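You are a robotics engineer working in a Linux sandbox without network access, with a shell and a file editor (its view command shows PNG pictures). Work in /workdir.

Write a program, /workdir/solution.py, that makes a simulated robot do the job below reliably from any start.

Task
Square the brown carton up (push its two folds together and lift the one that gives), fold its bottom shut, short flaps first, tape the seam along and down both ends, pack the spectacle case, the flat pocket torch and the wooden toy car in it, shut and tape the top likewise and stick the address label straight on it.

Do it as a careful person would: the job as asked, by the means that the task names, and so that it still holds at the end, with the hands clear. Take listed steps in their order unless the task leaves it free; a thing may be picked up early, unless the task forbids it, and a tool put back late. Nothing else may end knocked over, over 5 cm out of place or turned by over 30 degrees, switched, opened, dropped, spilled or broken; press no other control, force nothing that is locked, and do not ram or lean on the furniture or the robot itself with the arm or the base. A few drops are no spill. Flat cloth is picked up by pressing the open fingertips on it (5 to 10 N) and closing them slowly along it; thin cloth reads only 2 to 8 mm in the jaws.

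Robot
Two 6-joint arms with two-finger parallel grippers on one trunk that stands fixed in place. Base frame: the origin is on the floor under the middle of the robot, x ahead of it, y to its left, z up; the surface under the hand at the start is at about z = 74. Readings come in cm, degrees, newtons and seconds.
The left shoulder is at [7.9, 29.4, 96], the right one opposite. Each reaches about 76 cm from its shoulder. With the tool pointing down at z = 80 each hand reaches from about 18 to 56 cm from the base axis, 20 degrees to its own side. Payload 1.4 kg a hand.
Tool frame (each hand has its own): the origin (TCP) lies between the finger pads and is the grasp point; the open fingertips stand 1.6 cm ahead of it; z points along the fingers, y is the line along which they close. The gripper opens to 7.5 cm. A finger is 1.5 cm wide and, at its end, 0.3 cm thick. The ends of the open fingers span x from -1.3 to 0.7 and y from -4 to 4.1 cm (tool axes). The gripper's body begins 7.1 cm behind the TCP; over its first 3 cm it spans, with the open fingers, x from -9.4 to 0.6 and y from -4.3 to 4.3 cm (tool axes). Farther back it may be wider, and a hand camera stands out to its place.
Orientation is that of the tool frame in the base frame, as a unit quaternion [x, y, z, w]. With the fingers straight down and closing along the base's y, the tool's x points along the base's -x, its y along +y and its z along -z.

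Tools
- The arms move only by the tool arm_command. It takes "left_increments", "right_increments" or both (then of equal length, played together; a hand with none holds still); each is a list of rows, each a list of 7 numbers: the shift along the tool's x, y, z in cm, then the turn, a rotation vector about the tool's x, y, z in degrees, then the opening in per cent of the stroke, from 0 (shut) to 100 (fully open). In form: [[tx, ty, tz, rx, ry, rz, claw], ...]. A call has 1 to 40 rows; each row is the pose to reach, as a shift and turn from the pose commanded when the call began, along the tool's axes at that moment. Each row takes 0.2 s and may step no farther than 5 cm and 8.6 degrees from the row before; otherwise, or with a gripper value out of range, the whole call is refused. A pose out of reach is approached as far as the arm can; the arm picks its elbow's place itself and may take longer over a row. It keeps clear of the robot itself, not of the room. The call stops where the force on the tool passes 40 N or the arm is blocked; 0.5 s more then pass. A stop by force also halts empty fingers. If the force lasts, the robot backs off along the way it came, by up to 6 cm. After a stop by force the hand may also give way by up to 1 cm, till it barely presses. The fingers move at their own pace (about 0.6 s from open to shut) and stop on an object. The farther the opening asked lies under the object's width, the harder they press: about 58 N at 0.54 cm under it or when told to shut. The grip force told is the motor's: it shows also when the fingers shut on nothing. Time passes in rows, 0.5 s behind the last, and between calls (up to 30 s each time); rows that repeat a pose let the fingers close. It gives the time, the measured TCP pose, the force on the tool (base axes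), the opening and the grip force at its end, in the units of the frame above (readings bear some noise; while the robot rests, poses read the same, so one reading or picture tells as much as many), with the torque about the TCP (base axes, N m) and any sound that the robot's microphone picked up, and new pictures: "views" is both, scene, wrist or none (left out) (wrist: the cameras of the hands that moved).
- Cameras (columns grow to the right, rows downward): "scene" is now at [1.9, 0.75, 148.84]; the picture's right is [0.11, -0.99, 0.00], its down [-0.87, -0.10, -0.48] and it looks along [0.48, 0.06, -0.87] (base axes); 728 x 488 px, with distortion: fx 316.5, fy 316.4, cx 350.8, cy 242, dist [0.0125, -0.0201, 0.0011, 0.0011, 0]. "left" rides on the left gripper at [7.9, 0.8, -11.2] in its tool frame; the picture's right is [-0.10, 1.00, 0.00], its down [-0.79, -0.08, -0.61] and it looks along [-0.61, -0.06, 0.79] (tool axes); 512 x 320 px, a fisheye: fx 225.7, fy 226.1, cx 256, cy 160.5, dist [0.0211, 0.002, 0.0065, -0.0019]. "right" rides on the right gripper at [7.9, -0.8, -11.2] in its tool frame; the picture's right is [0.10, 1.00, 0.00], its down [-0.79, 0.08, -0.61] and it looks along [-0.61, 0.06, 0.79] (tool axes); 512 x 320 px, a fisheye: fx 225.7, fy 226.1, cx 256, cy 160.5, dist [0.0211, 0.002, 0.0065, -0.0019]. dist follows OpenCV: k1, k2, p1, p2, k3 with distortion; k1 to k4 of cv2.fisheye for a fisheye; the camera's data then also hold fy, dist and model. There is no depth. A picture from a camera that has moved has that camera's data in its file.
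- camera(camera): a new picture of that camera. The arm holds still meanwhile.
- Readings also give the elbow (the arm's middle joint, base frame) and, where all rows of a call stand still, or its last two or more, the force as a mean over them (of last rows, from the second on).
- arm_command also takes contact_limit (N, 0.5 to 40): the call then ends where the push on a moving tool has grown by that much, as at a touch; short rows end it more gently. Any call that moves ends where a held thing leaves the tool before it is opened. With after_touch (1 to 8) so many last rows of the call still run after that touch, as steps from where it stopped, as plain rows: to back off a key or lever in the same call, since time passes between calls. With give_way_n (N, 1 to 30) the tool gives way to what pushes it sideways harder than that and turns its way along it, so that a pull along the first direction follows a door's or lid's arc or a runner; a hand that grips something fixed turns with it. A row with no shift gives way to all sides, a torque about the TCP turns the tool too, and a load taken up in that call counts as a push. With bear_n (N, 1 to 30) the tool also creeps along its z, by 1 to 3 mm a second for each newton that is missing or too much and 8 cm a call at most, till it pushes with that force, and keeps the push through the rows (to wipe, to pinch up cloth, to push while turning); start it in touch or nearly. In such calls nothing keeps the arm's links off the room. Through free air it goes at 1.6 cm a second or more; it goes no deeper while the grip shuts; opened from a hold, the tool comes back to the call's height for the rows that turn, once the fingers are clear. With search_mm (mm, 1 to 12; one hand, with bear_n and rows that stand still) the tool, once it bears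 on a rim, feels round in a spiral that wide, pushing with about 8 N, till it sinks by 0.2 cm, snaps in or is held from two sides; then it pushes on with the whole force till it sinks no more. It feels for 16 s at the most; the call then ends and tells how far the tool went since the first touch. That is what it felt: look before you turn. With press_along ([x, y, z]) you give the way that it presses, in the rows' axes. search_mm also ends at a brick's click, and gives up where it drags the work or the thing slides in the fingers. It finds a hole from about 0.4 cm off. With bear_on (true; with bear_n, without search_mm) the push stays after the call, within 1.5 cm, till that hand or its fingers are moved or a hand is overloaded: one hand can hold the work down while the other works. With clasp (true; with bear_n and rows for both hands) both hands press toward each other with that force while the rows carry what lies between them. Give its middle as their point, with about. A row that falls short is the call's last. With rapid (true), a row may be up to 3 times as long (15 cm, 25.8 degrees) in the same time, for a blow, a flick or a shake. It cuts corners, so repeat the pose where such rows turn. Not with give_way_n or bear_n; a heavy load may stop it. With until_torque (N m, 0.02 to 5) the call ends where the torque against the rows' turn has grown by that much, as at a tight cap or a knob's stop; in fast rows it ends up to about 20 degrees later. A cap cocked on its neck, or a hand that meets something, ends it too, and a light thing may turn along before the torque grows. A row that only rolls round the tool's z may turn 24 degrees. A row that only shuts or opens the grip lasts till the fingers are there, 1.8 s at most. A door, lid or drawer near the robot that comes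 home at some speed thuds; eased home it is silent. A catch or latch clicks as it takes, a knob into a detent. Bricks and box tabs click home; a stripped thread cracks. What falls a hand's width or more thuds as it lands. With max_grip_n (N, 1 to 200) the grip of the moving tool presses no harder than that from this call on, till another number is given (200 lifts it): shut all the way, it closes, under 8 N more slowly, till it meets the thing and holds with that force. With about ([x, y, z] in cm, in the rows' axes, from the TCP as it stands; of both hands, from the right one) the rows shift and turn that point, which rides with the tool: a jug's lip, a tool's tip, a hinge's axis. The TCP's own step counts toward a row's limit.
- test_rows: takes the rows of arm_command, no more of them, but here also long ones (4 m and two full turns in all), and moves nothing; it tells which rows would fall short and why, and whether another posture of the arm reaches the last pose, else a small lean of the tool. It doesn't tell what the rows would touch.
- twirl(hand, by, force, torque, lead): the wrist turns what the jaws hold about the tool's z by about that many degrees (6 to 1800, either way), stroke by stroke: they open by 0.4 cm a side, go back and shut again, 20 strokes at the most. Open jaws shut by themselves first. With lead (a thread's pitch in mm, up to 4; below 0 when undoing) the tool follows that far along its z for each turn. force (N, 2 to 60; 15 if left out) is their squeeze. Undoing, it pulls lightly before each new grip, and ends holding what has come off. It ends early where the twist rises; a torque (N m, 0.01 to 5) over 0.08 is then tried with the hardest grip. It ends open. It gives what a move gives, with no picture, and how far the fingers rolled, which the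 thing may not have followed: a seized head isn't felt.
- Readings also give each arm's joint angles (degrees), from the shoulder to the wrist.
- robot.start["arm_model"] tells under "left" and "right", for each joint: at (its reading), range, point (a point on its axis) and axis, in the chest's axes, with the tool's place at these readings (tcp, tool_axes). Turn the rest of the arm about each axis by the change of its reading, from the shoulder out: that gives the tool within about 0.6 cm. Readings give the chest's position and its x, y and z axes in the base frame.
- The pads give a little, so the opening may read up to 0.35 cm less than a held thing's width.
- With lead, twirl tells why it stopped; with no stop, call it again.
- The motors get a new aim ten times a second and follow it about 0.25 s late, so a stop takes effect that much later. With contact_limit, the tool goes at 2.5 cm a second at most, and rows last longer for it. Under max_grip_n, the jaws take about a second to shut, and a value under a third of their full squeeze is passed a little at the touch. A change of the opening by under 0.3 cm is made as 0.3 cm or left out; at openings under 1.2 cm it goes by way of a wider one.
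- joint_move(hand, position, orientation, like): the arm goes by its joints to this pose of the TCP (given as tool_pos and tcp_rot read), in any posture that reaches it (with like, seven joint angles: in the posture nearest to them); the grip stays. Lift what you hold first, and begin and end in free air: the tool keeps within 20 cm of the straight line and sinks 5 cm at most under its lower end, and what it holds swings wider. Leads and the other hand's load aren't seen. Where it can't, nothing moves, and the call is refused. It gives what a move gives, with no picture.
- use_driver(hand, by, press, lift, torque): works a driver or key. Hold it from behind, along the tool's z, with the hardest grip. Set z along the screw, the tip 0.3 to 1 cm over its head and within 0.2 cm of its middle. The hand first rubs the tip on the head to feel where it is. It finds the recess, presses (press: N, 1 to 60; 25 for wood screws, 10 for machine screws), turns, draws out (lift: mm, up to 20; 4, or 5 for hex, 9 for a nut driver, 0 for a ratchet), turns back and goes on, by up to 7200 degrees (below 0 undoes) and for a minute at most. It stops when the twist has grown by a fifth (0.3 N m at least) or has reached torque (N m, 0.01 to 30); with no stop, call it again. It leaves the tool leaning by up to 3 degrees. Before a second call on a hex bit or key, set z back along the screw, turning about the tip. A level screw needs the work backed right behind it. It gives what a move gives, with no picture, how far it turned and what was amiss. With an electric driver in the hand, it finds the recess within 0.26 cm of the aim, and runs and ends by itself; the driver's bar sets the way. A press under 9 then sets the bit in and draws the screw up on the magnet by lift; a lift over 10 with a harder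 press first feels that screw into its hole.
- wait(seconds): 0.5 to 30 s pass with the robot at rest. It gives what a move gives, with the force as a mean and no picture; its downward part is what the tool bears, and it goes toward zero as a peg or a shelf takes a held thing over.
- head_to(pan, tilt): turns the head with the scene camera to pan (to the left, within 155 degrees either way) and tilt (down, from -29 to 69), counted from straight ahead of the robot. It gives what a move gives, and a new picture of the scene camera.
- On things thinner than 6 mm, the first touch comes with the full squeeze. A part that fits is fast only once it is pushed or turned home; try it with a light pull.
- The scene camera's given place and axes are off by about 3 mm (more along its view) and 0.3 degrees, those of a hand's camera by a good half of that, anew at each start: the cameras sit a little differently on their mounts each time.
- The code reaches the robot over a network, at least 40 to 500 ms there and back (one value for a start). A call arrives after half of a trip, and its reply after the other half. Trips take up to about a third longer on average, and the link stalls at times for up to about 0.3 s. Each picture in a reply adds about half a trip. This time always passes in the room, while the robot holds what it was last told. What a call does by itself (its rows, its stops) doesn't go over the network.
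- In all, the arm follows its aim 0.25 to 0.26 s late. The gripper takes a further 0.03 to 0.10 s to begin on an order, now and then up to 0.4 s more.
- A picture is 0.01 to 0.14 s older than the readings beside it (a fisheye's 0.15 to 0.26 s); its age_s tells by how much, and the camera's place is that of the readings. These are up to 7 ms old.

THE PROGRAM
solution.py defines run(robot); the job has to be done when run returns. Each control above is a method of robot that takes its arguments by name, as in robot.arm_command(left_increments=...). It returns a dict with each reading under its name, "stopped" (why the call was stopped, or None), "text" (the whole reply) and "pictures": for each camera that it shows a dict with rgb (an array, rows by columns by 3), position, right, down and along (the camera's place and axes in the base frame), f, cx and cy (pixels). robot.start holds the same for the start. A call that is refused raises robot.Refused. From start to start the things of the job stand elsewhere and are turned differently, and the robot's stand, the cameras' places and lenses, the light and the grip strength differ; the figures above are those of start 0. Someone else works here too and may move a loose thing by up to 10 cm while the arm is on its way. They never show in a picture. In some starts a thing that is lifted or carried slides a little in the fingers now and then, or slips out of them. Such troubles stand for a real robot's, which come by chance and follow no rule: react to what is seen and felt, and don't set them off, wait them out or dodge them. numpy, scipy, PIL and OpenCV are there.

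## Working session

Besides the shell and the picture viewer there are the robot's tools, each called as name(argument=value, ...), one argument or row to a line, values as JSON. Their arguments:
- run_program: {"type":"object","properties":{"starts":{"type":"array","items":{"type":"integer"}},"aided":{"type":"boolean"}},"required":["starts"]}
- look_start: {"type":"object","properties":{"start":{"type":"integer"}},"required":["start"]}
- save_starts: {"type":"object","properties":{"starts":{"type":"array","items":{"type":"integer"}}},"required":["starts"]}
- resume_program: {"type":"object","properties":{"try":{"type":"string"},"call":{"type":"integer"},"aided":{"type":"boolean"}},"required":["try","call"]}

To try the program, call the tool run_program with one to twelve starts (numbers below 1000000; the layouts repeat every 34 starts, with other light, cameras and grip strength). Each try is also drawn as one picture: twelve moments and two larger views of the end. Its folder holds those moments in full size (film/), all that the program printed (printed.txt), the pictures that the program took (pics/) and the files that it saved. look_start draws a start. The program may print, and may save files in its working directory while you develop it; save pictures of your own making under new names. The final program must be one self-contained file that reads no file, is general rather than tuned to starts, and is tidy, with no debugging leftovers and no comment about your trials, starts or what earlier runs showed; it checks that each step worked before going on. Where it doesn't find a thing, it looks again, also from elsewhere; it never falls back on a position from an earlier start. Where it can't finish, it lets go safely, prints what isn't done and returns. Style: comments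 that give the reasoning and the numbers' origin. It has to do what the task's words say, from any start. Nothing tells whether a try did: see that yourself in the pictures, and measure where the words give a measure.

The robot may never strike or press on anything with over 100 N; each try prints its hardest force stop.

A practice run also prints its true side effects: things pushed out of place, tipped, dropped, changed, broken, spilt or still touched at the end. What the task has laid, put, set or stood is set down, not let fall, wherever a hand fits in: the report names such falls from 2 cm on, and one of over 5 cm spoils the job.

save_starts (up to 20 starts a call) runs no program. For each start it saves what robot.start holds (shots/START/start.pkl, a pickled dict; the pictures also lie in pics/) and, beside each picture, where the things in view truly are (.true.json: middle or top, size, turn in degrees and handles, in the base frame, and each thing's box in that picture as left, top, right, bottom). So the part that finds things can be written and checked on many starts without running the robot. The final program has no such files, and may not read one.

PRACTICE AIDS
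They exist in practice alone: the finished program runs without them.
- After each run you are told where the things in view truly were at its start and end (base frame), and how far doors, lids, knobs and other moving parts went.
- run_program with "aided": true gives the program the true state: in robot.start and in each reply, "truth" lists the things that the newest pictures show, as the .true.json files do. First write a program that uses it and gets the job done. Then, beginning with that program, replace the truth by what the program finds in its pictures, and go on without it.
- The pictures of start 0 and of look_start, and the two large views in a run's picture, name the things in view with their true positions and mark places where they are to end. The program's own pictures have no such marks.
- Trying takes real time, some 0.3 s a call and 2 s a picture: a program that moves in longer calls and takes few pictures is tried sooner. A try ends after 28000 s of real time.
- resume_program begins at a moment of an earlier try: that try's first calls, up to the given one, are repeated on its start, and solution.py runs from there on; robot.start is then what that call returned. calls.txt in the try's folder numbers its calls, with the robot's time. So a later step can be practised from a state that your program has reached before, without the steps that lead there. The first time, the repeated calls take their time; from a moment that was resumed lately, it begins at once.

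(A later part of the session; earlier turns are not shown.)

```bash
cd /workdir && wc -l src/*.py && cat src/steps4.py
```

```text
   305 src/arms.py
    38 src/base0.py
   132 src/dbg.py
   135 src/dev.py
    22 src/e1.py
    39 src/e10.py
    50 src/e11.py
    48 src/e12.py
    58 src/e13.py
    36 src/e14.py
    45 src/e15.py
    53 src/e16.py
    57 src/e17.py
    50 src/e18.py
    47 src/e19.py
    12 src/e2.py
    54 src/e20.py
    38 src/e21.py
    47 src/e22.py
    64 src/e23.py
    59 src/e24.py
    49 src/e25.py
    40 src/e26.py
    29 src/e3.py
     4 src/e30.py
     8 src/e31.py
     5 src/e32.py
     5 src/e33.py
     6 src/e34.py
    25 src/e35.py
    20 src/e4.py
     7 src/e40.py
     9 src/e41.py
    34 src/e42.py
     3 src/e43.py
     8 src/e44.py
     4 src/e45.py
     3 src/e46.py
    26 src/e5.py
    29 src/e6.py
    17 src/e7.py
    21 src/e8.py
    30 src/e9.py
   233 src/geo.py
   168 src/model.py
   250 src/see.py
   132 src/steps1.py
   235 src/steps2.py
   414 src/steps3.py
   318 src/steps4.py
   183 src/steps5.py
   109 src/steps6.py
    34 src/x.py
  3847 total


# ---------------------------------------------------------------- shutting an end
LONG_REST = 41  # where the long flaps spring back to
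KEPT = 0.57  # the share of a bend that a crease keeps if it has lasted 10 s


def iron(p, azimuth, steeper=0):
    """Finger ends at p, pointing down so far that the fingers' slanted edge lies level for 11 cm behind them."""
    return pointing(p, 54 + steeper, azimuth, 180)


@again_if_missed
def bend_right_flap(job):
    """Takes the right short flap by its edge and bends it in as far as the hand fits between the long flaps.

    A push could not begin this: the finger ends slide on the flaps from about 8 degrees on, and the soft tube shears away.
    """
    carton = job.carton

    def way(last, *choice):
        held = [carton.hinge(0, share * last) @ pinch(*choice, reach=7.2) for share in (0, 0.3, 0.55, 0.8, 1)]
        return [shifted(held[0], 4.5 * Z)] + held

    work = [carton.but(shear=90).folded(0, 90).blocks()] * 6
    plan = feasible(job.choose("right", way, [(55, 50, 45), (-3, -1.5, 0, 1.5, 3), range(-30, 31, 10), (1, -1)], enough=2.0,
                               opening=[OPEN] * 2 + [0.4] * 4, skip=["carton"], work=work,
                               cost=lambda last, along, slant, flip: 0.1 * (55 - last)), "bend a short flap")
    grasp_flap(job, "right", OPEN, plan.way[:2])
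    job.move("right", *plan.way[2:], step=1.2, turn=4)
    job.call("wait", seconds=10)
    job.move("right", *plan.way[4:2:-1], step=1.2, turn=5)
    job.put_carton(carton.folded(0, KEPT * plan.choice[0]))
    off_flap(job, "right", 0)


@again_if_missed
def iron_right_flap(job, last):
    """Presses straight down on the bent flap's edge, which needs no second hand. Down between the walls, the
    flap squares the tube, and it keeps it so."""
    carton, first = job.carton.but(shear=90), job.carton.upper[0]
    angles = (first, first, 50, 70, 88, last)
    tips = [carton.on_flap(0, a, FLAP) + 4.3 * carton.seam + up * Z for a, up in zip(angles, (2.5, -0.7, -0.7, -0.7))]
    tips += [carton.on_flap(0, 88, 4.5), carton.on_flap(0, last, 6)]

    def way(swing, steeper):
        return [iron(p, bearing(carton.seam) + swing, steeper * share) for p, share in zip(tips, (0, 0, 0, 0, 0.4, 1))]

    plan = feasible(job.choose("right", way, [(0, -8, 8), (10, 15, 20)], opening=0, skip=["carton"],
                               work=[carton.folded(0, 170).blocks()] * 6, cost=lambda swing, _: 0.05 * abs(swing)), "press a short flap")
    arrive(job, "right", 0, plan.way[0])
    job.move("right", *[job.ahead("right", T) for T in plan.way[1:]], step=1.2)
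    job.call("wait", seconds=10)
    job.move("right", *plan.way[4::-1], step=1.5)
    job.put_carton(carton.folded(0, KEPT * last))


@again_if_missed
def push_left_flap(job, last):
    """The left hand pushes its short flap in, close to the near long flap by which the right hand holds the carton."""
    angles = (-10, 0, 25, 50, 75, 90, last)
    cartons = [job.carton.folded(2, max(a, 0)) for a in angles]

    def way(pitch, steeper, swing, roll):
        found = [pointing(job.carton.on_flap(2, a, 6.3, 3.5, 1.5 if a < 0 else 0.3), pitch + steeper * max(a, 0) / last,
                          bearing(job.carton.seam) - swing, roll) for a in angles]
        return found + [shifted(found[3], 4 * Z)]

    plan = feasible(job.choose("left", way, [(15, 30), (15, 30, 45), (0, 15, 30), range(-90, 91, 45)], opening=0, enough=2.5,
                               cost=lambda pitch, steeper, swing, roll: 0.02 * swing + 0.005 * abs(roll), skip=["carton"],
                               work=[c.blocks() for c in cartons + cartons[3:4]], mates=[job.body("right")] * 8), "fold a short flap")
    arrive(job, "left", 0, plan.way[0])
    pushes = [loaded("left", job.ahead("left", T), (-4 * job.carton.flap(2, a)[2], T[:3, 3])) for T, a in zip(plan.way[2:], angles[2:])]
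    job.move("left", job.ahead("left", plan.way[1]), *pushes, step=1.2)
    job.call("wait", seconds=5)
    job.move("left", *plan.way[5:2:-1], plan.way[-1], step=1.5)
    job.put_carton(job.carton.folded(2, KEPT * last))


@again_if_missed
def pinch_long_flap(job, k):
    """Takes a long flap near its left end, from along its crease, and gives the hand's pose for any angle of it."""
    carton, toward = job.carton, (1 if k == 1 else -1)
    first = carton.upper[k]

    def held(angle, slant, flip):
        return carton.hinge(k, angle) @ pinch(8.7 * toward, -slant * toward, flip, 5.5)

    def way(*choice):
        return [drawn_back(held(first, *choice), 5.5)] + [held(angle, *choice) for angle in (first, 30, 62, 78)]

    shut = carton.folded(0, 90).folded(2, 90)
    work = [shut.blocks()] * 2 + [shut.blocks(held=k)] * 2 + [[]]
    plan = feasible(job.choose("left", way, [(90, 80, 70, 60, 50), (1, -1)], opening=[5, 5, 1, 1, 1], skip=["carton"],
                               work=work, mates=[job.body("right")] * 5, cost=lambda slant, flip: 0.1 * (90 - slant)),
                    "take a long flap", -2)
    grasp_flap(job, "left", 5.5, plan.way[:2])
    return lambda angle: held(angle, *plan.choice)


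def spread_near_flap(job):
    """The right hand bends its flap out of the way and leaves it."""
    grip = inv(job.carton.hinge(3)) @ job.aim["right"]
    job.move("right", *[job.carton.hinge(3, SPREAD * share) @ grip for share in (0.5, 1)], step=1.2, turn=5, hold=8)
    job.put_carton(job.carton.folded(3, 0.45 * SPREAD))
    job.move("right", job.carton.hinge(3) @ grip, step=1.2, turn=5)
    off_flap(job, "right", 3)


def hold_short_flaps(job, held):
    """Lays the slanted edge of the right hand's fingers across both short flaps and presses them level.

    Left as they spring back, they would jam the first long flap.
    """
    carton = job.carton
    level = carton.middle + (HEIGHT / 2 - 0.1) * Z

    def way(swing, lean, aside):
        edge = level - aside * carton.across
        T = turned(iron(edge + 5.6 * heading(bearing(carton.seam) + swing), bearing(carton.seam) + swing), carton.seam, lean, edge)
        return [shifted(T, up * Z) for up in (11, 6, 0)]

    work = [carton.blocks()] + [carton.folded(0, 120).folded(2, 120).folded(1, a).blocks() for a in (0, 20)]
    plan = feasible(job.choose("right", way, [(0, 8, 16), (0, 10, 20), (0, 1, 2, 3)], opening=0, skip=["carton"], work=work,
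                               mates=job.shapes("left", [held(32)] * 3), cost=lambda swing, lean, aside: 0.02 * (swing + lean)),
                    "hold the short flaps")
    job.opening["right"] = 0
    job.travel("right", plan.way[0])
    low = job.ahead("right", plan.way[2])
    job.move("right", loaded("right", low, (-7 * Z, level)), step=1.2, hold=2)
    return plan.way[0]


def finish_long_flap(job, k, held, start):
    """Folds as far as the finger under the flap allows, and waits there: a crease keeps more of a bend that lasts."""
    job.move("left", *[held(a) for a in np.linspace(start, 79, 6)[1:]], step=1.2, turn=4)
    job.call("wait", seconds=10)
    job.move("left", held(60), held(LONG_REST), step=1.2, turn=5)
    job.put_carton(job.carton.folded(k, LONG_REST))
    steer(job, "left")
    job.jaws("left", 3)
    job.move("left", drawn_back(job.aim["left"], 6), step=1.5)
    see_again(job)


def looks_shut(job):
    """Whether the dark gap between the short flaps is covered."""
    carton, sight = see_again(job), job.look()
    middle = sight.draw([prism(carton.T, oblong(7, WIDTH - 4), *[HEIGHT / 2 + CARD] * 2)]) > 0
    middle &= ~sight.behind(job.body("left"), 0.5)
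    dark = sight.light < np.percentile(sight.light[sight.mask("card") & grown(middle, 30)], 80) - 1.0
    if TRACE: print("   dark", (dark & middle).sum(), middle.sum())
    return np.count_nonzero(dark & middle) <= 0.15 * np.count_nonzero(middle)


@again_if_missed
def press_long_flaps(job):
    """Presses the long flaps down with a finger on each, near their left ends, and stays there."""
    carton = job.carton
    shut = carton.but(upper=None)
    top = carton.middle + (HEIGHT / 2 + CARD) * Z - 7 * carton.seam
    plan = feasible(job.choose("left", lambda pitch: [pointing(top + up * Z, pitch, bearing(carton.seam)) for up in (7.5, 0)],
                               [(25, 35, 45, 55)], cost=lambda pitch: 0.02 * abs(pitch - 38), opening=OPEN, skip=["carton"],
                               work=[carton.blocks(), shut.blocks()]), "press the long flaps")
    arrive(job, "left", OPEN, plan.way[0])
    job.settle({"left": plan.way[0]}, turn=True)
    low = job.ahead("left", plan.way[1])
    job.move("left", low, loaded("left", low, (-16 * Z, top)), step=1, hold=2)
    # Nearer to the seam the fingers have more lever on the flaps.
    job.opening["left"] = 3
    job.move("left", loaded("left", low, (-14 * Z, top)), hold=4)
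    job.put_carton(shut)
    if job.tip("left")[2] > top[2] + 1.6 or not looks_shut(job):
        job.move("left", low, plan.way[0], step=1.5)
        job.put_carton(carton)
        see_again(job)
        raise Missed("the long flaps do not go down")


def shut_end(job):
    """Short flaps, then long flaps."""
    bend_right_flap(job)
    see_again(job, 8)
    # The goods leave room for the flaps to go 16 degrees past level.
    last = 106 if job.carton.lower is None else 120
    iron_right_flap(job, last)
    see_again(job)
    take_near_flap(job, [at_bench(job, job.carton, 90)])
    steer(job, "right")
    push_left_flap(job, last)
    held = pinch_long_flap(job, 1)
    spread_near_flap(job)
    see_again(job)
    above = hold_short_flaps(job, held)
    job.move("left", held(15), held(32), step=1.2, turn=4)
    job.move("right", above, step=2)
    job.put_carton(job.carton.folded(0, 88).folded(2, 88))
    job.park("right")
    finish_long_flap(job, 1, held, 32)
    finish_long_flap(job, 3, pinch_long_flap(job, 3), job.carton.upper[3])


# ---------------------------------------------------------------- taping
END = LENGTH / 2 + CARD + ROLLER  # from the carton's middle to the roller on an end wall
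TAIL = 5.0  # the tape goes this far down the ends, as on the leaflet


class Seam:
    """The roller's place is given by how far it is along the seam, from the middle toward the left end, and how high
    over the top. The gun hangs nose down and leans back by so many degrees."""

    def __init__(self, carton):
        self.top, self.way = carton.middle + (HEIGHT / 2 + CARD) * Z, -carton.seam

    def hand(self, along, height, lean, forward=0.0, down=0.0):
        """The command for that pose of the gun, with these pushes (N) at the roller."""
        nose = self.way * sin(lean) - Z * cos(lean)
        G = pose(self.top + along * self.way + height * Z, frame(cross(Z, self.way), x=nose))
        return loaded("right", G @ TAPING_GRIP, (forward * self.way - down * Z, G[:3, 3]), (GUN_WEIGHT * Z, apply(G, GUN_MIDDLE)))

    def roller(self, job):
        p = (job.at("right") @ inv(TAPING_GRIP))[:3, 3] - self.top
        return p @ self.way, p[2]


def pin_plan(job, seam, lean):
    """The left finger ends on the far long flap, clear of the gun's way over the left half."""
    run = [(1, ROLLER, -10), (5, ROLLER, -25), (8, ROLLER, lean), (END + 1, 0, lean), (END, -TAIL, lean), (END + 5, -TAIL, lean + 20)]
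    mates = job.shapes("right", [seam.hand(*stage) for stage in run])
    carton = job.carton

    def way(along, pitch, azimuth, roll):
        return [pointing(seam.top + along * seam.way + 5.8 * carton.across, pitch, azimuth, roll)] * len(run)

    return feasible(job.choose("left", way, [(-2, 2, 6, 9), (20, 35, 50), range(-125, -39, 15), (0, -45, 45, -90, 90)],
                               cost=lambda along, pitch, azimuth, roll: 0.003 * abs(roll) + 0.02 * abs(along - 3), opening=0,
                               skip=["carton"], work=[carton.blocks()] * len(run), mates=mates), "hold the carton for the tape", -2)


def draw_tape(job):
    """Up the right end, along the seam and down the left end, where the blade cuts the tape.

    Tells whether it sounded like one strip: the tape rips as it is laid and snaps where a strip ends.
    """
    seam = Seam(job.carton)
    stages = [(8, ROLLER), (END, -1), (END, -TAIL)]
    lean = next((a for a in (-52, -49, -46) if all(solve("right", seam.hand(*s, a, -2.5))[1] > 3 for s in stages)), -44)
    pin = pin_plan(job, seam, lean).way[0]

    def go(*stages, step=0.6, **options):
        job.move("right", *[seam.hand(*stage) for stage in stages], step=step, turn=3, **options)
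        if TRACE: print("   go", np.round(stages[-1], 1), np.round(seam.roller(job), 1), true_roller(job, seam), job.now["text"].partition("heard:")[2].split("\n")[0])
        return seam.roller(job)

    # The wrist gives 1.4 cm a newton along the seam, so a push finds the wall wherever it exactly is. The tape
    # needs about 3 N to stick.
    job.travel("right", seam.hand(-END - 5, -TAIL - 0.5, 8), step=2.5, turn=5)
    job.heard.clear()
    wall = go((-END, -TAIL - 0.5, 8, 3), step=1, hold=2)[0]
    wall = go((wall, -TAIL - 0.5, 8, 4), hold=1)[0]
    go((wall, -2, 8, 4))
    begun = "rip" in job.heard
    for height in np.arange(-1.6, 3.7, 0.4):
        if go((wall, height, 8, 3.5))[0] > wall + 1.5:
            break
    else:
        raise Failed("the roller did not get over the carton's edge")
    level = go((-7, height, 3, 0, 4), (-4, height, -3, 0, 4))[1]
    level = go((1, level, -10, 0, 5))[1]
    # Half the seam holds the flaps, so the left hand can make way.
    job.move("left", shifted(job.at("left"), 2 * Z + 2 * seam.way), shifted(job.at("left"), 5 * Z + 6 * seam.way))
    job.opening["left"] = 0
    job.travel("left", shifted(pin, 4 * Z))
    job.move("left", loaded("left", job.ahead("left", pin), (-16 * Z, apply(pin, TIP))), step=1, hold=2)
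    # The roller is up to 2 cm from where it reads, and that changes with the lean. So the gun takes the lean for
    # the end wall while it still feels the top.
    end = END + np.clip(wall + END, -1.5, 1.5)
    for along, tilt in ((4, -24), (6, -38), (7.5, lean)):
        level = go((end - END + along, level, tilt, 0, 5))[1]
    under = level - ROLLER
    go((end - 0.5, level, lean, 0, 5.5), step=0.4)
    go((end + 1, under - 1, lean))
    end = go((end - 1.5, under - 1, lean, -3), hold=2)[0]
    go((end, under - 0.7, lean, -4.5), hold=2)
    go((end, under - TAIL, lean, -4))
    whole = begun and "snap" not in job.heard
    job.heard.clear()
    for tilt in range(lean + 8, -5, 6):
        go((end, under - TAIL, tilt, -3.5))
        if "snap" in job.heard:
            break
    go((end + 6, under - TAIL, tilt), (end + 6, 6, tilt / 2), step=1.5)
    job.move("left", shifted(job.at("left"), 5 * Z))
    return whole and "snap" in job.heard


def tape_shows(job):
    """Whether the head sees tape on every centimetre of the seam and of the first 3 cm down the left end."""
    carton, sight = job.carton, job.look()
    top = carton.middle + (HEIGHT / 2 + CARD) * Z
    spots = [top + along * carton.seam for along in range(-10, 11)]
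    spots += [top - (LENGTH / 2 + CARD) * carton.seam - down * Z for down in (0, 1, 2, 3)]
    px = sight.project([[p + aside * carton.across for aside in (-1, 0, 1)] for p in spots]).round().astype(int)
    return bool(sight.mask("tape")[px[..., 1], px[..., 0]].any(1).all())


def tape_seam(job):
    """Tapes the folded end while the left hand holds it shut, and goes over it again if the strip has a gap."""
    for _ in range(3):
        take_gun(job, lambda place: TAPING_GRIP)
        press_long_flaps(job)
        whole = draw_tape(job)
        set_down(job, "tape gun", "right", TAPING_GRIP, job.gun_spot)
        job.park("left")
        see_again(job)
        if whole and tape_shows(job):
            return
    raise Failed("the tape does not cover the seam")
```

```bash
cd /workdir && cat src/arms.py src/model.py
```

```text
# ---------------------------------------------------------------- moving
class Failed(Exception):
    """A step did not work and the job cannot go on."""


class Stopped(Failed):
    """A move ended early: the hand met something, or lost what it held."""


class Missed(Failed):
    """A thing was not where the hand went for it."""


def differ(A, B, shift, turn):
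    """Whether two poses are more than so many centimetres or degrees apart."""
    return max(np.divide(gap(A, B), (shift, turn))) > 1


def other(hand):
    return HANDS[hand == "left"]


def tip_at(p, R):
    """The tool pose that has the finger ends at p."""
    return pose(p - R @ TIP, R)


def pointing(p, pitch, azimuth, roll=0):
    """Finger ends at p, pointing down by pitch. With no roll the jaws are level and the camera is below."""
    z = heading(azimuth) * cos(pitch) - Z * sin(pitch)
    return tip_at(p, frame(z, y=heading(azimuth + 90)) @ rot(Z, roll))


def drawn_back(T, by):
    return T @ pose([0, 0, -by])


def steps(A, B, step, turn):
    d, a = gap(A, B)
    return max(1, int(np.ceil(max(d / step, a / turn) - 1e-6)))


ARMS_APART = 1.5  # the robot itself refuses to bring its arms closer than about this
Plan = namedtuple("Plan", "score choice way")


def feasible(plan, what, least=-1.0):
    """The balls round the hand are generous, so a plan may cut into them a little."""
    if plan.score < least:
        raise Failed("found no way to " + what)
    return plan


class Arms:
    """Turns poses in the base frame into rows, and keeps track of what was commanded."""

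    def __init__(self, robot):
        self.robot, self.heard = robot, []
        self.note(robot.start)
        self.aim = {h: self.at(h) for h in HANDS}
        self.opening = {h: self.width(h) for h in HANDS}
        self.load = {h: np.zeros((0, 4)) for h in HANDS}  # balls round a held thing, in the tool frame
        self.blocks = {}
        self.missed = []  # poses in which the jaws have just failed to get hold
        self.random = np.random.default_rng(0)

    def note(self, reply):
        if "left_tool_pos" in reply:
            self.now = reply
        self.heard += reply.get("text", "").partition("heard:")[2].split("\n")[0].replace(",", " ").split()
        return reply

    def call(self, name, **args):
        return self.note(getattr(self.robot, name)(**args))

    def at(self, hand):
        return pose(self.now[hand + "_tool_pos"], Rot.from_quat(self.now[hand + "_tcp_rot"]).as_matrix())

    def tip(self, hand):
        return apply(self.at(hand), TIP)

    def width(self, hand):
        return self.now[hand + "_grip_width"]

    def force(self, hand):
        return vec(*self.now[hand + "_ft_force"])

    def play(self, paths, **options):
        """One row for each pose."""
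        count = max(map(len, paths.values()))
        paths = {h: p + p[-1:] * (count - len(p)) for h, p in paths.items()}
        for i in range(0, count, 40):
            for h, path in paths.items():
                moves = [inv(self.aim[h]) @ T for T in path[i:i + 40]]
                claw = float(np.clip(self.opening[h] / 0.075, 0, 100))
                options[h + "_increments"] = [[*M[:3, 3].tolist(), *rotvec(M[:3, :3]).tolist(), claw] for M in moves]
            reply = self.call("arm_command", **options)
            for h, path in paths.items():
                short = reply["stopped"] or h + " hand out of reach" in reply["text"]
                self.aim[h] = self.at(h) if short else path[i:i + 40][-1]
            if reply["stopped"]:
                raise Stopped("a move was stopped: %s" % reply["stopped"])

    def glide(self, left=(), right=(), step=2.5, turn=7, hold=0, **options):
        """Straight moves through the given poses, both hands in step."""
        ways = {h: list(w) for h, w in zip(HANDS, (left, right)) if len(w)}
        paths, last = {h: [] for h in ways}, dict(self.aim)
        for i in range(max(map(len, ways.values()))):
            goals = {h: w[min(i, len(w) - 1)] for h, w in ways.items()}
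            n = max(steps(last[h], T, step, turn) for h, T in goals.items())
            for h, T in goals.items():
                paths[h] += [blend(last[h], T, (k + 1) / n) for k in range(n)]
            last = goals
        self.play({h: p + p[-1:] * hold for h, p in paths.items()}, **options)

    def move(self, hand, *way, **options):
        self.glide(**{hand: way}, **options)

    def jaws(self, hand, opening, **options):
        self.opening[hand] = opening
        self.play({hand: [self.aim[hand]] * 3}, **options)

    def ahead(self, hand, T):
        """The command that brings the hand to T if it lags as it does now."""
        return T @ inv(self.at(hand)) @ self.aim[hand]

    def settle(self, goals, within=0.25, axes=(1, 1, 1), turn=False):
        """Makes up for the soft joints' lag till the readings are at the goals. Gives the lag by hand."""
        if turn:
            self.glide(**{h: [self.ahead(h, T)] for h, T in goals.items()})
        for _ in range(2):
            errors = {h: (T[:3, 3] - self.at(h)[:3, 3]) * axes for h, T in goals.items()}
            if max(np.linalg.norm(e) for e in errors.values()) < within:
                break
            self.glide(**{h: [shifted(self.aim[h], np.clip(e, -1.5, 1.5))] for h, e in errors.items()})
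        return {h: self.aim[h][:3, 3] - T[:3, 3] for h, T in goals.items()}

    def feel(self, hands, way, force=5.0, step=0.3, farthest=3.0):
        """Edges the hands on till each meets something. Gives where their finger ends then read.

        The hands must have come that way already, so that the joints' friction is in the first reading. Steps are
        short since an upright hand is as stiff as 30 N a centimetre.
        """
        before = {h: self.force(h) @ way for h in hands}
        going = list(hands)
        for _ in range(int(farthest / step)):
            self.glide(**{h: [shifted(self.aim[h], step * way)] for h in going})
            going = [h for h in going if before[h] - self.force(h) @ way < force]
            if not going:
                break
        return {h: self.tip(h) for h in hands}

    def body(self, hand):
        """Balls round an arm where it is now."""
        return self.shape(hand, solve(hand, self.at(hand))[0])

    def shape(self, hand, q, opening=None):
        """Balls round an arm and what it holds."""
        b = balls(hand, q, self.opening[hand] if opening is None else opening)
        load = self.load[hand]
        if len(load):
            b = np.vstack([np.column_stack([apply(chain(hand, q)[0], load[:, :3]), load[:, 3]]), b])
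        return b

    def shapes(self, hand, way, opening=None):
        return [self.shape(hand, solve(hand, T)[0], w) for T, w in zip(way, np.broadcast_to(opening, len(way)))]

    def clearance(self, hand, q, mate=None, skip=()):
        b = self.shape(hand, q)
        blocks = [k for name, ks in self.blocks.items() if name not in skip for k in ks]
        free = min(room(b, blocks), (b[:, 2] - b[:, 3]).min() - TABLE, own_room(hand, b))
        return free if mate is None else min(free, apart(b, mate) - ARMS_APART)

    def route(self, hand, goal, keep=3.0):
        """Joint angles along a free way to a pose: straight if possible, else by two random trees."""
        mate = self.body(other(hand))
        ends = [np.clip(solve(hand, T)[0], Q_LO + 0.5, Q_HI - 0.5) for T in (self.aim[hand], goal)]
        tight = [self.clearance(hand, q, mate) for q in ends]
        places = [chain(hand, q)[0][:3, 3] for q in ends]

        def free(q):
            # Less room has to do close to an end that has less itself.
            p = chain(hand, q)[0][:3, 3]
            need = min([keep] + [c - 0.9 / keep + 0.15 * np.linalg.norm(p - e) for c, e in zip(tight, places)])
            return self.clearance(hand, q, mate) > need

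        def joined(a, b):
            n = int(np.abs((b - a) * vec(1, 1, 0.8, 0.5, 0.5, 0.4)).max() / 2) + 1
            return all(free(a + (b - a) * k / n) for k in sorted(range(1, n + 1), key=lambda k: -(k & -k)))

        if joined(*ends):
            return ends
        trees = [[(q, None)] for q in ends]
        for tree, T in zip(trees, (self.aim[hand], goal)):
            # From a tight spot, the way out is mostly upward or backward.
            for q, margin in (solve(hand, shifted(drawn_back(T, back), up * Z)) for back in (0, 6) for up in (5, 14)):
                if margin > 0 and joined(tree[0][0], q):
                    tree.append((q, tree[0]))
        lo = np.maximum(np.minimum(*ends) - 50, vec(-100, -60, -70, -80, -75, -112))
        hi = np.minimum(np.maximum(*ends) + 50, vec(100, 80, 80, 84, 75, 112))
        for k in range(1200):
            mine, theirs = trees[k % 2], trees[1 - k % 2]
            target = theirs[k // 2][0] if k < 2 * len(theirs) and k < 10 else self.random.uniform(lo, hi)
            near = min(mine, key=lambda node: np.linalg.norm(node[0] - target))
            q = near[0] + (target - near[0]) * min(1, 35 / np.linalg.norm(target - near[0]))
            if not joined(near[0], q):
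                continue
            mine.append((q, near))
            meet = min(theirs, key=lambda node: np.linalg.norm(node[0] - q))
            if joined(q, meet[0]):
                halves = [[], []]
                for half, node in zip(halves, (mine[-1], meet) if k % 2 == 0 else (meet, mine[-1])):
                    while node:
                        half.append(node[0])
                        node = node[1]
                way = halves[0][::-1] + halves[1]
                for _ in range(40):
                    i, j = sorted(self.random.choice(len(way) - 1, 2))
                    a, b = (way[n] + (way[n + 1] - way[n]) * self.random.uniform() for n in (i, j))
                    if i < j and joined(a, b):
                        way[i + 1:j + 1] = [a, b]
                return way
        if keep > 1:
            return self.route(hand, goal, keep / 2)
        raise Failed("found no free way for the %s arm" % hand)

    def travel(self, hand, goal, step=4.0, turn=8.0):
        """A move through free air, round whatever is known to stand there."""
        for _ in range(3):
            self.play({hand: self.rows_to(hand, goal, step, turn)})
            # No friction or load drags a hand this far: the robot has cut a move short, and its aim is not the one noted here.
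            if not differ(self.at(hand), goal, *((4.5, 13) if len(self.load[hand]) else (1.1, 5))):
                return
            self.aim[hand] = self.at(hand)
        raise Failed("the %s arm does not get through" % hand)

    def rows_to(self, hand, goal, step, turn):
        way = self.route(hand, goal)
        fine = [chain(hand, a + (b - a) * t)[0] for a, b in zip(way, way[1:])
                for t in np.linspace(0, 1, int(np.abs(b - a).max() * 1.5) + 2)[1:]][:-1] + [goal]
        path, last = [], self.aim[hand]
        for T, after in zip(fine, fine[1:] + [None]):
            if after is None or steps(last, after, step, turn) > 1:
                n = steps(last, T, step, turn)
                path += [blend(last, T, (k + 1) / n) for k in range(n)]
                last = T
        return path

    def rate(self, hand, way, opening=None, skip=(), work=None, mates=None, floor=-99.0):
        """The least room along a way, in cm; 5 degrees to a joint's limit count as 1 cm.

        For each pose, opening may give the jaws' width, work the blocks that the finger ends work on,
        and mates the other arm's balls.
        """
        blocks = [k for name, ks in self.blocks.items() if name not in skip for k in ks]
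        solved, held = [], len(self.load[hand])
        worst = 99.0 if all(differ(T, bad, 1.5, 10) for T in way for bad in self.missed) else -0.5
        for T in way:
            q, margin = solve(hand, T)
            worst = min(worst, margin / 5)
            if worst <= floor:
                return worst
            solved.append(q)
        for i, (q, width) in enumerate(zip(solved, np.broadcast_to(opening, len(way)))):
            b = self.shape(hand, q, width)
            # The finger ends are meant to touch; what lies behind them may come close, if it must.
            rest = np.delete(b[held:], FINGER_ENDS, 0)
            near = min(room(rest, work[i] if work else ()), (rest[:, 2] - rest[:, 3]).min() - TABLE)
            worst = min(worst, room(b, blocks), own_room(hand, b), 2.5 * near)
            if mates:
                worst = min(worst, apart(b, mates[i]) - ARMS_APART)
            if worst <= floor:
                break
        return worst

    def choose(self, hand, make, choices, cost=None, enough=3.0, **rating):
        """Of the ways that make() gives for the choices (if any), the one with the most room, less its cost."""
        best = Plan(-99.0, None, None)
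        priced = [(cost(*choice) if cost else 0, choice) for choice in itertools.product(*choices)]
        for price, choice in sorted(priced, key=lambda entry: entry[0]):
            way = make(*choice) if enough - price > best.score else None
            if way:
                score = min(enough, self.rate(hand, way, floor=best.score + price, **rating)) - price
                if score > best.score:
                    best = Plan(score, choice, way)
        return best

    def choose_both(self, make, choices, **options):
        """Ways that the two hands can go at the same time; choices and ways are given by hand."""
        alone = {h: self.choose(h, partial(make, h), choices, **options) for h in HANDS}
        best = Plan(-99.0, None, None)
        if min(plan.score for plan in alone.values()) <= best.score:
            return best
        for first in HANDS:
            score, choice, way = alone[first]
            second = other(first)
            mates = self.shapes(first, way, options.get("opening"))
            mate = self.choose(second, partial(make, second), choices, mates=mates, **options)
            if min(score, mate.score) > best.score:
                best = Plan(min(score, mate.score), {first: choice, second: mate.choice}, {first: way, second: mate.way})
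            if best.score >= min(plan.score for plan in alone.values()):
                break
        return best


# ---------------------------------------------------------------- shapes
TABLE = 74.0
TIP = vec(-0.3, 0, 1.6)  # middle of the finger ends in the tool frame


class Block:
    """A box in the room: the pose of its middle and its half sizes."""

    def __init__(self, T, size):
        self.T, self.half = T, np.asarray(size, float) / 2

    def distance(self, pts):
        d = np.abs((pts - self.T[:3, 3]) @ self.T[:3, :3]) - self.half
        return np.linalg.norm(np.maximum(d, 0), axis=-1) + np.minimum(d.max(-1), 0)

    def balls(self, radius=1.5):
        """Balls that roughly fill the block."""
        radius = min(radius, *self.half)
        rows = [np.linspace(radius - h, h - radius, int(np.ceil(h / 2))) if h > 2 else [0] for h in self.half]
        middles = apply(self.T, list(itertools.product(*rows)))
        return np.column_stack([middles, np.full(len(middles), radius)])


def filled(blocks):
    return np.vstack([block.balls() for block in blocks])


# The plate that carries the arms and the mast of the head, measured in the scene picture.
TRUNK = [Block(pose([3.5, 0, 87]), (22, 86, 5)), Block(pose([-3, 0, 120]), (8, 8, 62))]

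# Balls (x, y, z, radius) that cover a finger, with y counted from its pad, and the rest of a hand.
FINGER = np.array([[0.3, 0.15, 1.35, 0.25], [-1, 0.15, 1.35, 0.25], [0.1, 0.5, -1.5, 0.5], [-3.1, 0.5, -1.5, 0.5],
                   [-1.5, 0.5, -1.5, 0.5], *([x, 0.7, -3.1, 0.7] for x in (-0.1, -1.9, -3.7, -5.5)),
                   *([x, 1.0, -4.8, 1.0] for x in (-0.3, -2.3, -4.4, -6.4)), [-8.4, 1.0, -5.2, 1.0]])
FINGER_ENDS = [i + first for first in (0, len(FINGER)) for i in range(3)]
PALM = np.array([[x, y, -8.3, 1.4] for x in (-0.6, -4.4, -8.2) for y in (-3.1, 0, 3.1)]
                + [[-4.4, 0, -12.5, 3.6], [-4.4, 0, -16.6, 4.0], [3, 0, -11.8, 1.0], [8.2, 0, -11.8, 2.4]])


def balls(hand, q, opening=0.0):
    """Balls that cover the hand and the arm, in the base frame."""
    T, joints = chain(hand, q)
    finger = FINGER + vec(0, opening / 2, 0, 0)
    local = np.vstack([finger, finger * vec(1, -1, 1, 1), PALM])
    shoulder, elbow, wrist = joints[:3]
    motor = joints[3] + 7 * rot(Z, q[0]) @ rot(Y, sum(q[1:4])) @ Z
    arm = [[*motor, 3.3], [*wrist, 4.5], [*elbow, 5.5]] + [[*(elbow + (wrist - elbow) * t), 4.5] for t in (0.25, 0.5, 0.75)]
    arm += [[*(shoulder + (elbow - shoulder) * t), 4.0] for t in (0.5, 0.75)]
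    return np.vstack([np.column_stack([apply(T, local[:, :3]), local[:, 3]]), arm])


def room(b, blocks):
    """Least distance between balls and blocks."""
    return min([(k.distance(b[:, :3]) - b[:, 3]).min() for k in blocks], default=99.0)


def apart(a, b):
    """Least distance between two sets of balls."""
    return (np.linalg.norm(a[:, None, :3] - b[None, :, :3], axis=-1) - a[:, None, 3] - b[None, :, 3]).min()


def own_room(hand, b):
    """Distance of the hand and wrist from the trunk and from the arm's own shoulder and upper arm.

    The robot wants 2 cm more between the trunk and the forearm, which is square.
    """
    own = np.vstack([b[-2:], [[*BASE[hand], 6.0]]])
    return min(room(b[:-6], TRUNK), room(b[-5:-2], TRUNK) - 2, apart(b[:-6], own))


# The carton's inner sizes, the length of its flaps and the card's thickness. The creases of the
# short flaps lie one card lower than those of the long ones, which are to lie on top.
LENGTH, WIDTH, HEIGHT, FLAP, CARD = 22.0, 16.0, 10.1, 8.0, 0.35


class Carton:
    """The carton: x runs along the seam and z toward the end that is worked on.

    Its sides are counted round z from +x on, so that 0 and 2 are the short ones. The flaps' angles
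    are 0 when open and 90 when shut; None stands for an end that is taped or of no interest.
    """

    def __init__(self, T, shear=90, upper=(0, 0, 0, 0), lower=(0, 0, 0, 0)):
        self.T, self.shear, self.upper, self.lower = T, shear, upper, lower
        self.middle, self.seam, self.axis = T[:3, 3], T[:3, 0], T[:3, 2]
        self.across = rot(self.axis, shear) @ self.seam

    def but(self, **changes):
        return Carton(**{**dict(T=self.T, shear=self.shear, upper=self.upper, lower=self.lower), **changes})

    def side(self, k):
        """Middle of a wall's inner face, the way along it, the way out of it, and its length."""
        sign = 1 if k < 2 else -1
        if k % 2:
            p, along, length = self.across * WIDTH / 2, -self.seam, LENGTH
        else:
            p, along, length = self.seam * LENGTH / 2, self.across, WIDTH
        return self.middle + sign * p, sign * along, sign * cross(along, self.axis), length

    def flap(self, k, angle, end=1):
        """Middle of a flap's crease, the way from there to its edge, and the way out of its outer face."""
        p, _, out, _ = self.side(k)
        up = end * self.axis
        crease = p + up * (HEIGHT / 2 - (0 if k % 2 else 0.4))
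        return crease, up * cos(angle) - out * sin(angle), out * cos(angle) + up * sin(angle)

    def hinge(self, k, angle=None):
        """The frame of an upper flap: x runs along its crease, z from there toward its edge."""
        crease, edge, face = self.flap(k, self.upper[k] if angle is None else angle)
        return pose(crease + CARD / 2 * face, frame(edge, x=self.side(k)[1]))

    def folded(self, k, angle):
        return self.but(upper=(*self.upper[:k], angle, *self.upper[k + 1:]))

    def on_flap(self, k, angle, reach, along=0.0, above=0.0):
        """A point on or above the outer face of an upper flap."""
        crease, edge, face = self.flap(k, angle)
        return crease + reach * edge + along * self.side(k)[1] + (CARD + above) * face

    def blocks(self, held=None):
        """The walls and the open flaps, without an upper flap that is held."""
        found = []
        for k in range(4):
            p, along, out, length = self.side(k)
            found.append(Block(pose(p + out * CARD / 2, frame(out, x=along)), (length, HEIGHT, CARD)))
            for end, angles in ((1, self.upper), (-1, self.lower)):
                if angles is not None and (end, k) != (1, held):
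                    crease, edge, face = self.flap(k, angles[k], end)
                    middle = crease + edge * FLAP / 2 + face * CARD / 2
                    found.append(Block(pose(middle, frame(face, x=along)), (length, FLAP, CARD)))
        return found

    def panels(self):
        """The corners of each wall, open flap and shut end."""
        found = []
        for k in range(4):
            p, along, out, length = self.side(k)
            ends = np.outer((-1, 1), along * length / 2)
            found.append(np.vstack([p + out * CARD + ends + e * self.axis * HEIGHT / 2 for e in (1, -1)]))
            for end, angles in ((1, self.upper), (-1, self.lower)):
                if angles is not None:
                    crease, edge, face = self.flap(k, angles[k], end)
                    found.append(np.vstack([crease + face * CARD + ends * 0.97 + r * edge for r in (0, FLAP)]))
        walls = np.vstack(found[::len(found) // 4])
        for end, angles in ((1, self.upper), (-1, self.lower)):
            if angles is None:
                found.append(walls[end * (walls - self.middle) @ self.axis > 0] + end * CARD * self.axis)
        return found

    def moved(self, shift=0 * Z, yaw=0.0):
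        return self.but(T=shifted(turned(self.T, Z, yaw, self.middle), shift))

    def resting(self, above=0.0):
        """The same carton with its lowest point on the table, or so far above it."""
        return self.moved((TABLE + above - np.vstack(self.panels())[:, 2].min()) * Z)

    def hull(self):
        """Solid blocks round the body and round the flaps of each end, for moves through free air."""
        found = [Block(self.T, (LENGTH + 2 * CARD + WIDTH * abs(cos(self.shear)), WIDTH + 2 * CARD, HEIGHT))]
        for end, angles in ((1, self.upper), (-1, self.lower)):
            if angles is not None:
                height = FLAP * max(0.05, max(cos(a) for a in angles))
                wider = 2 * FLAP * max(0, sin(-min(angles)))
                size = (2 * found[0].half[0] + wider, 2 * found[0].half[1] + wider, height)
                found.append(Block(self.T @ pose([0, 0, end * (HEIGHT + height) / 2]), size))
        return found
```

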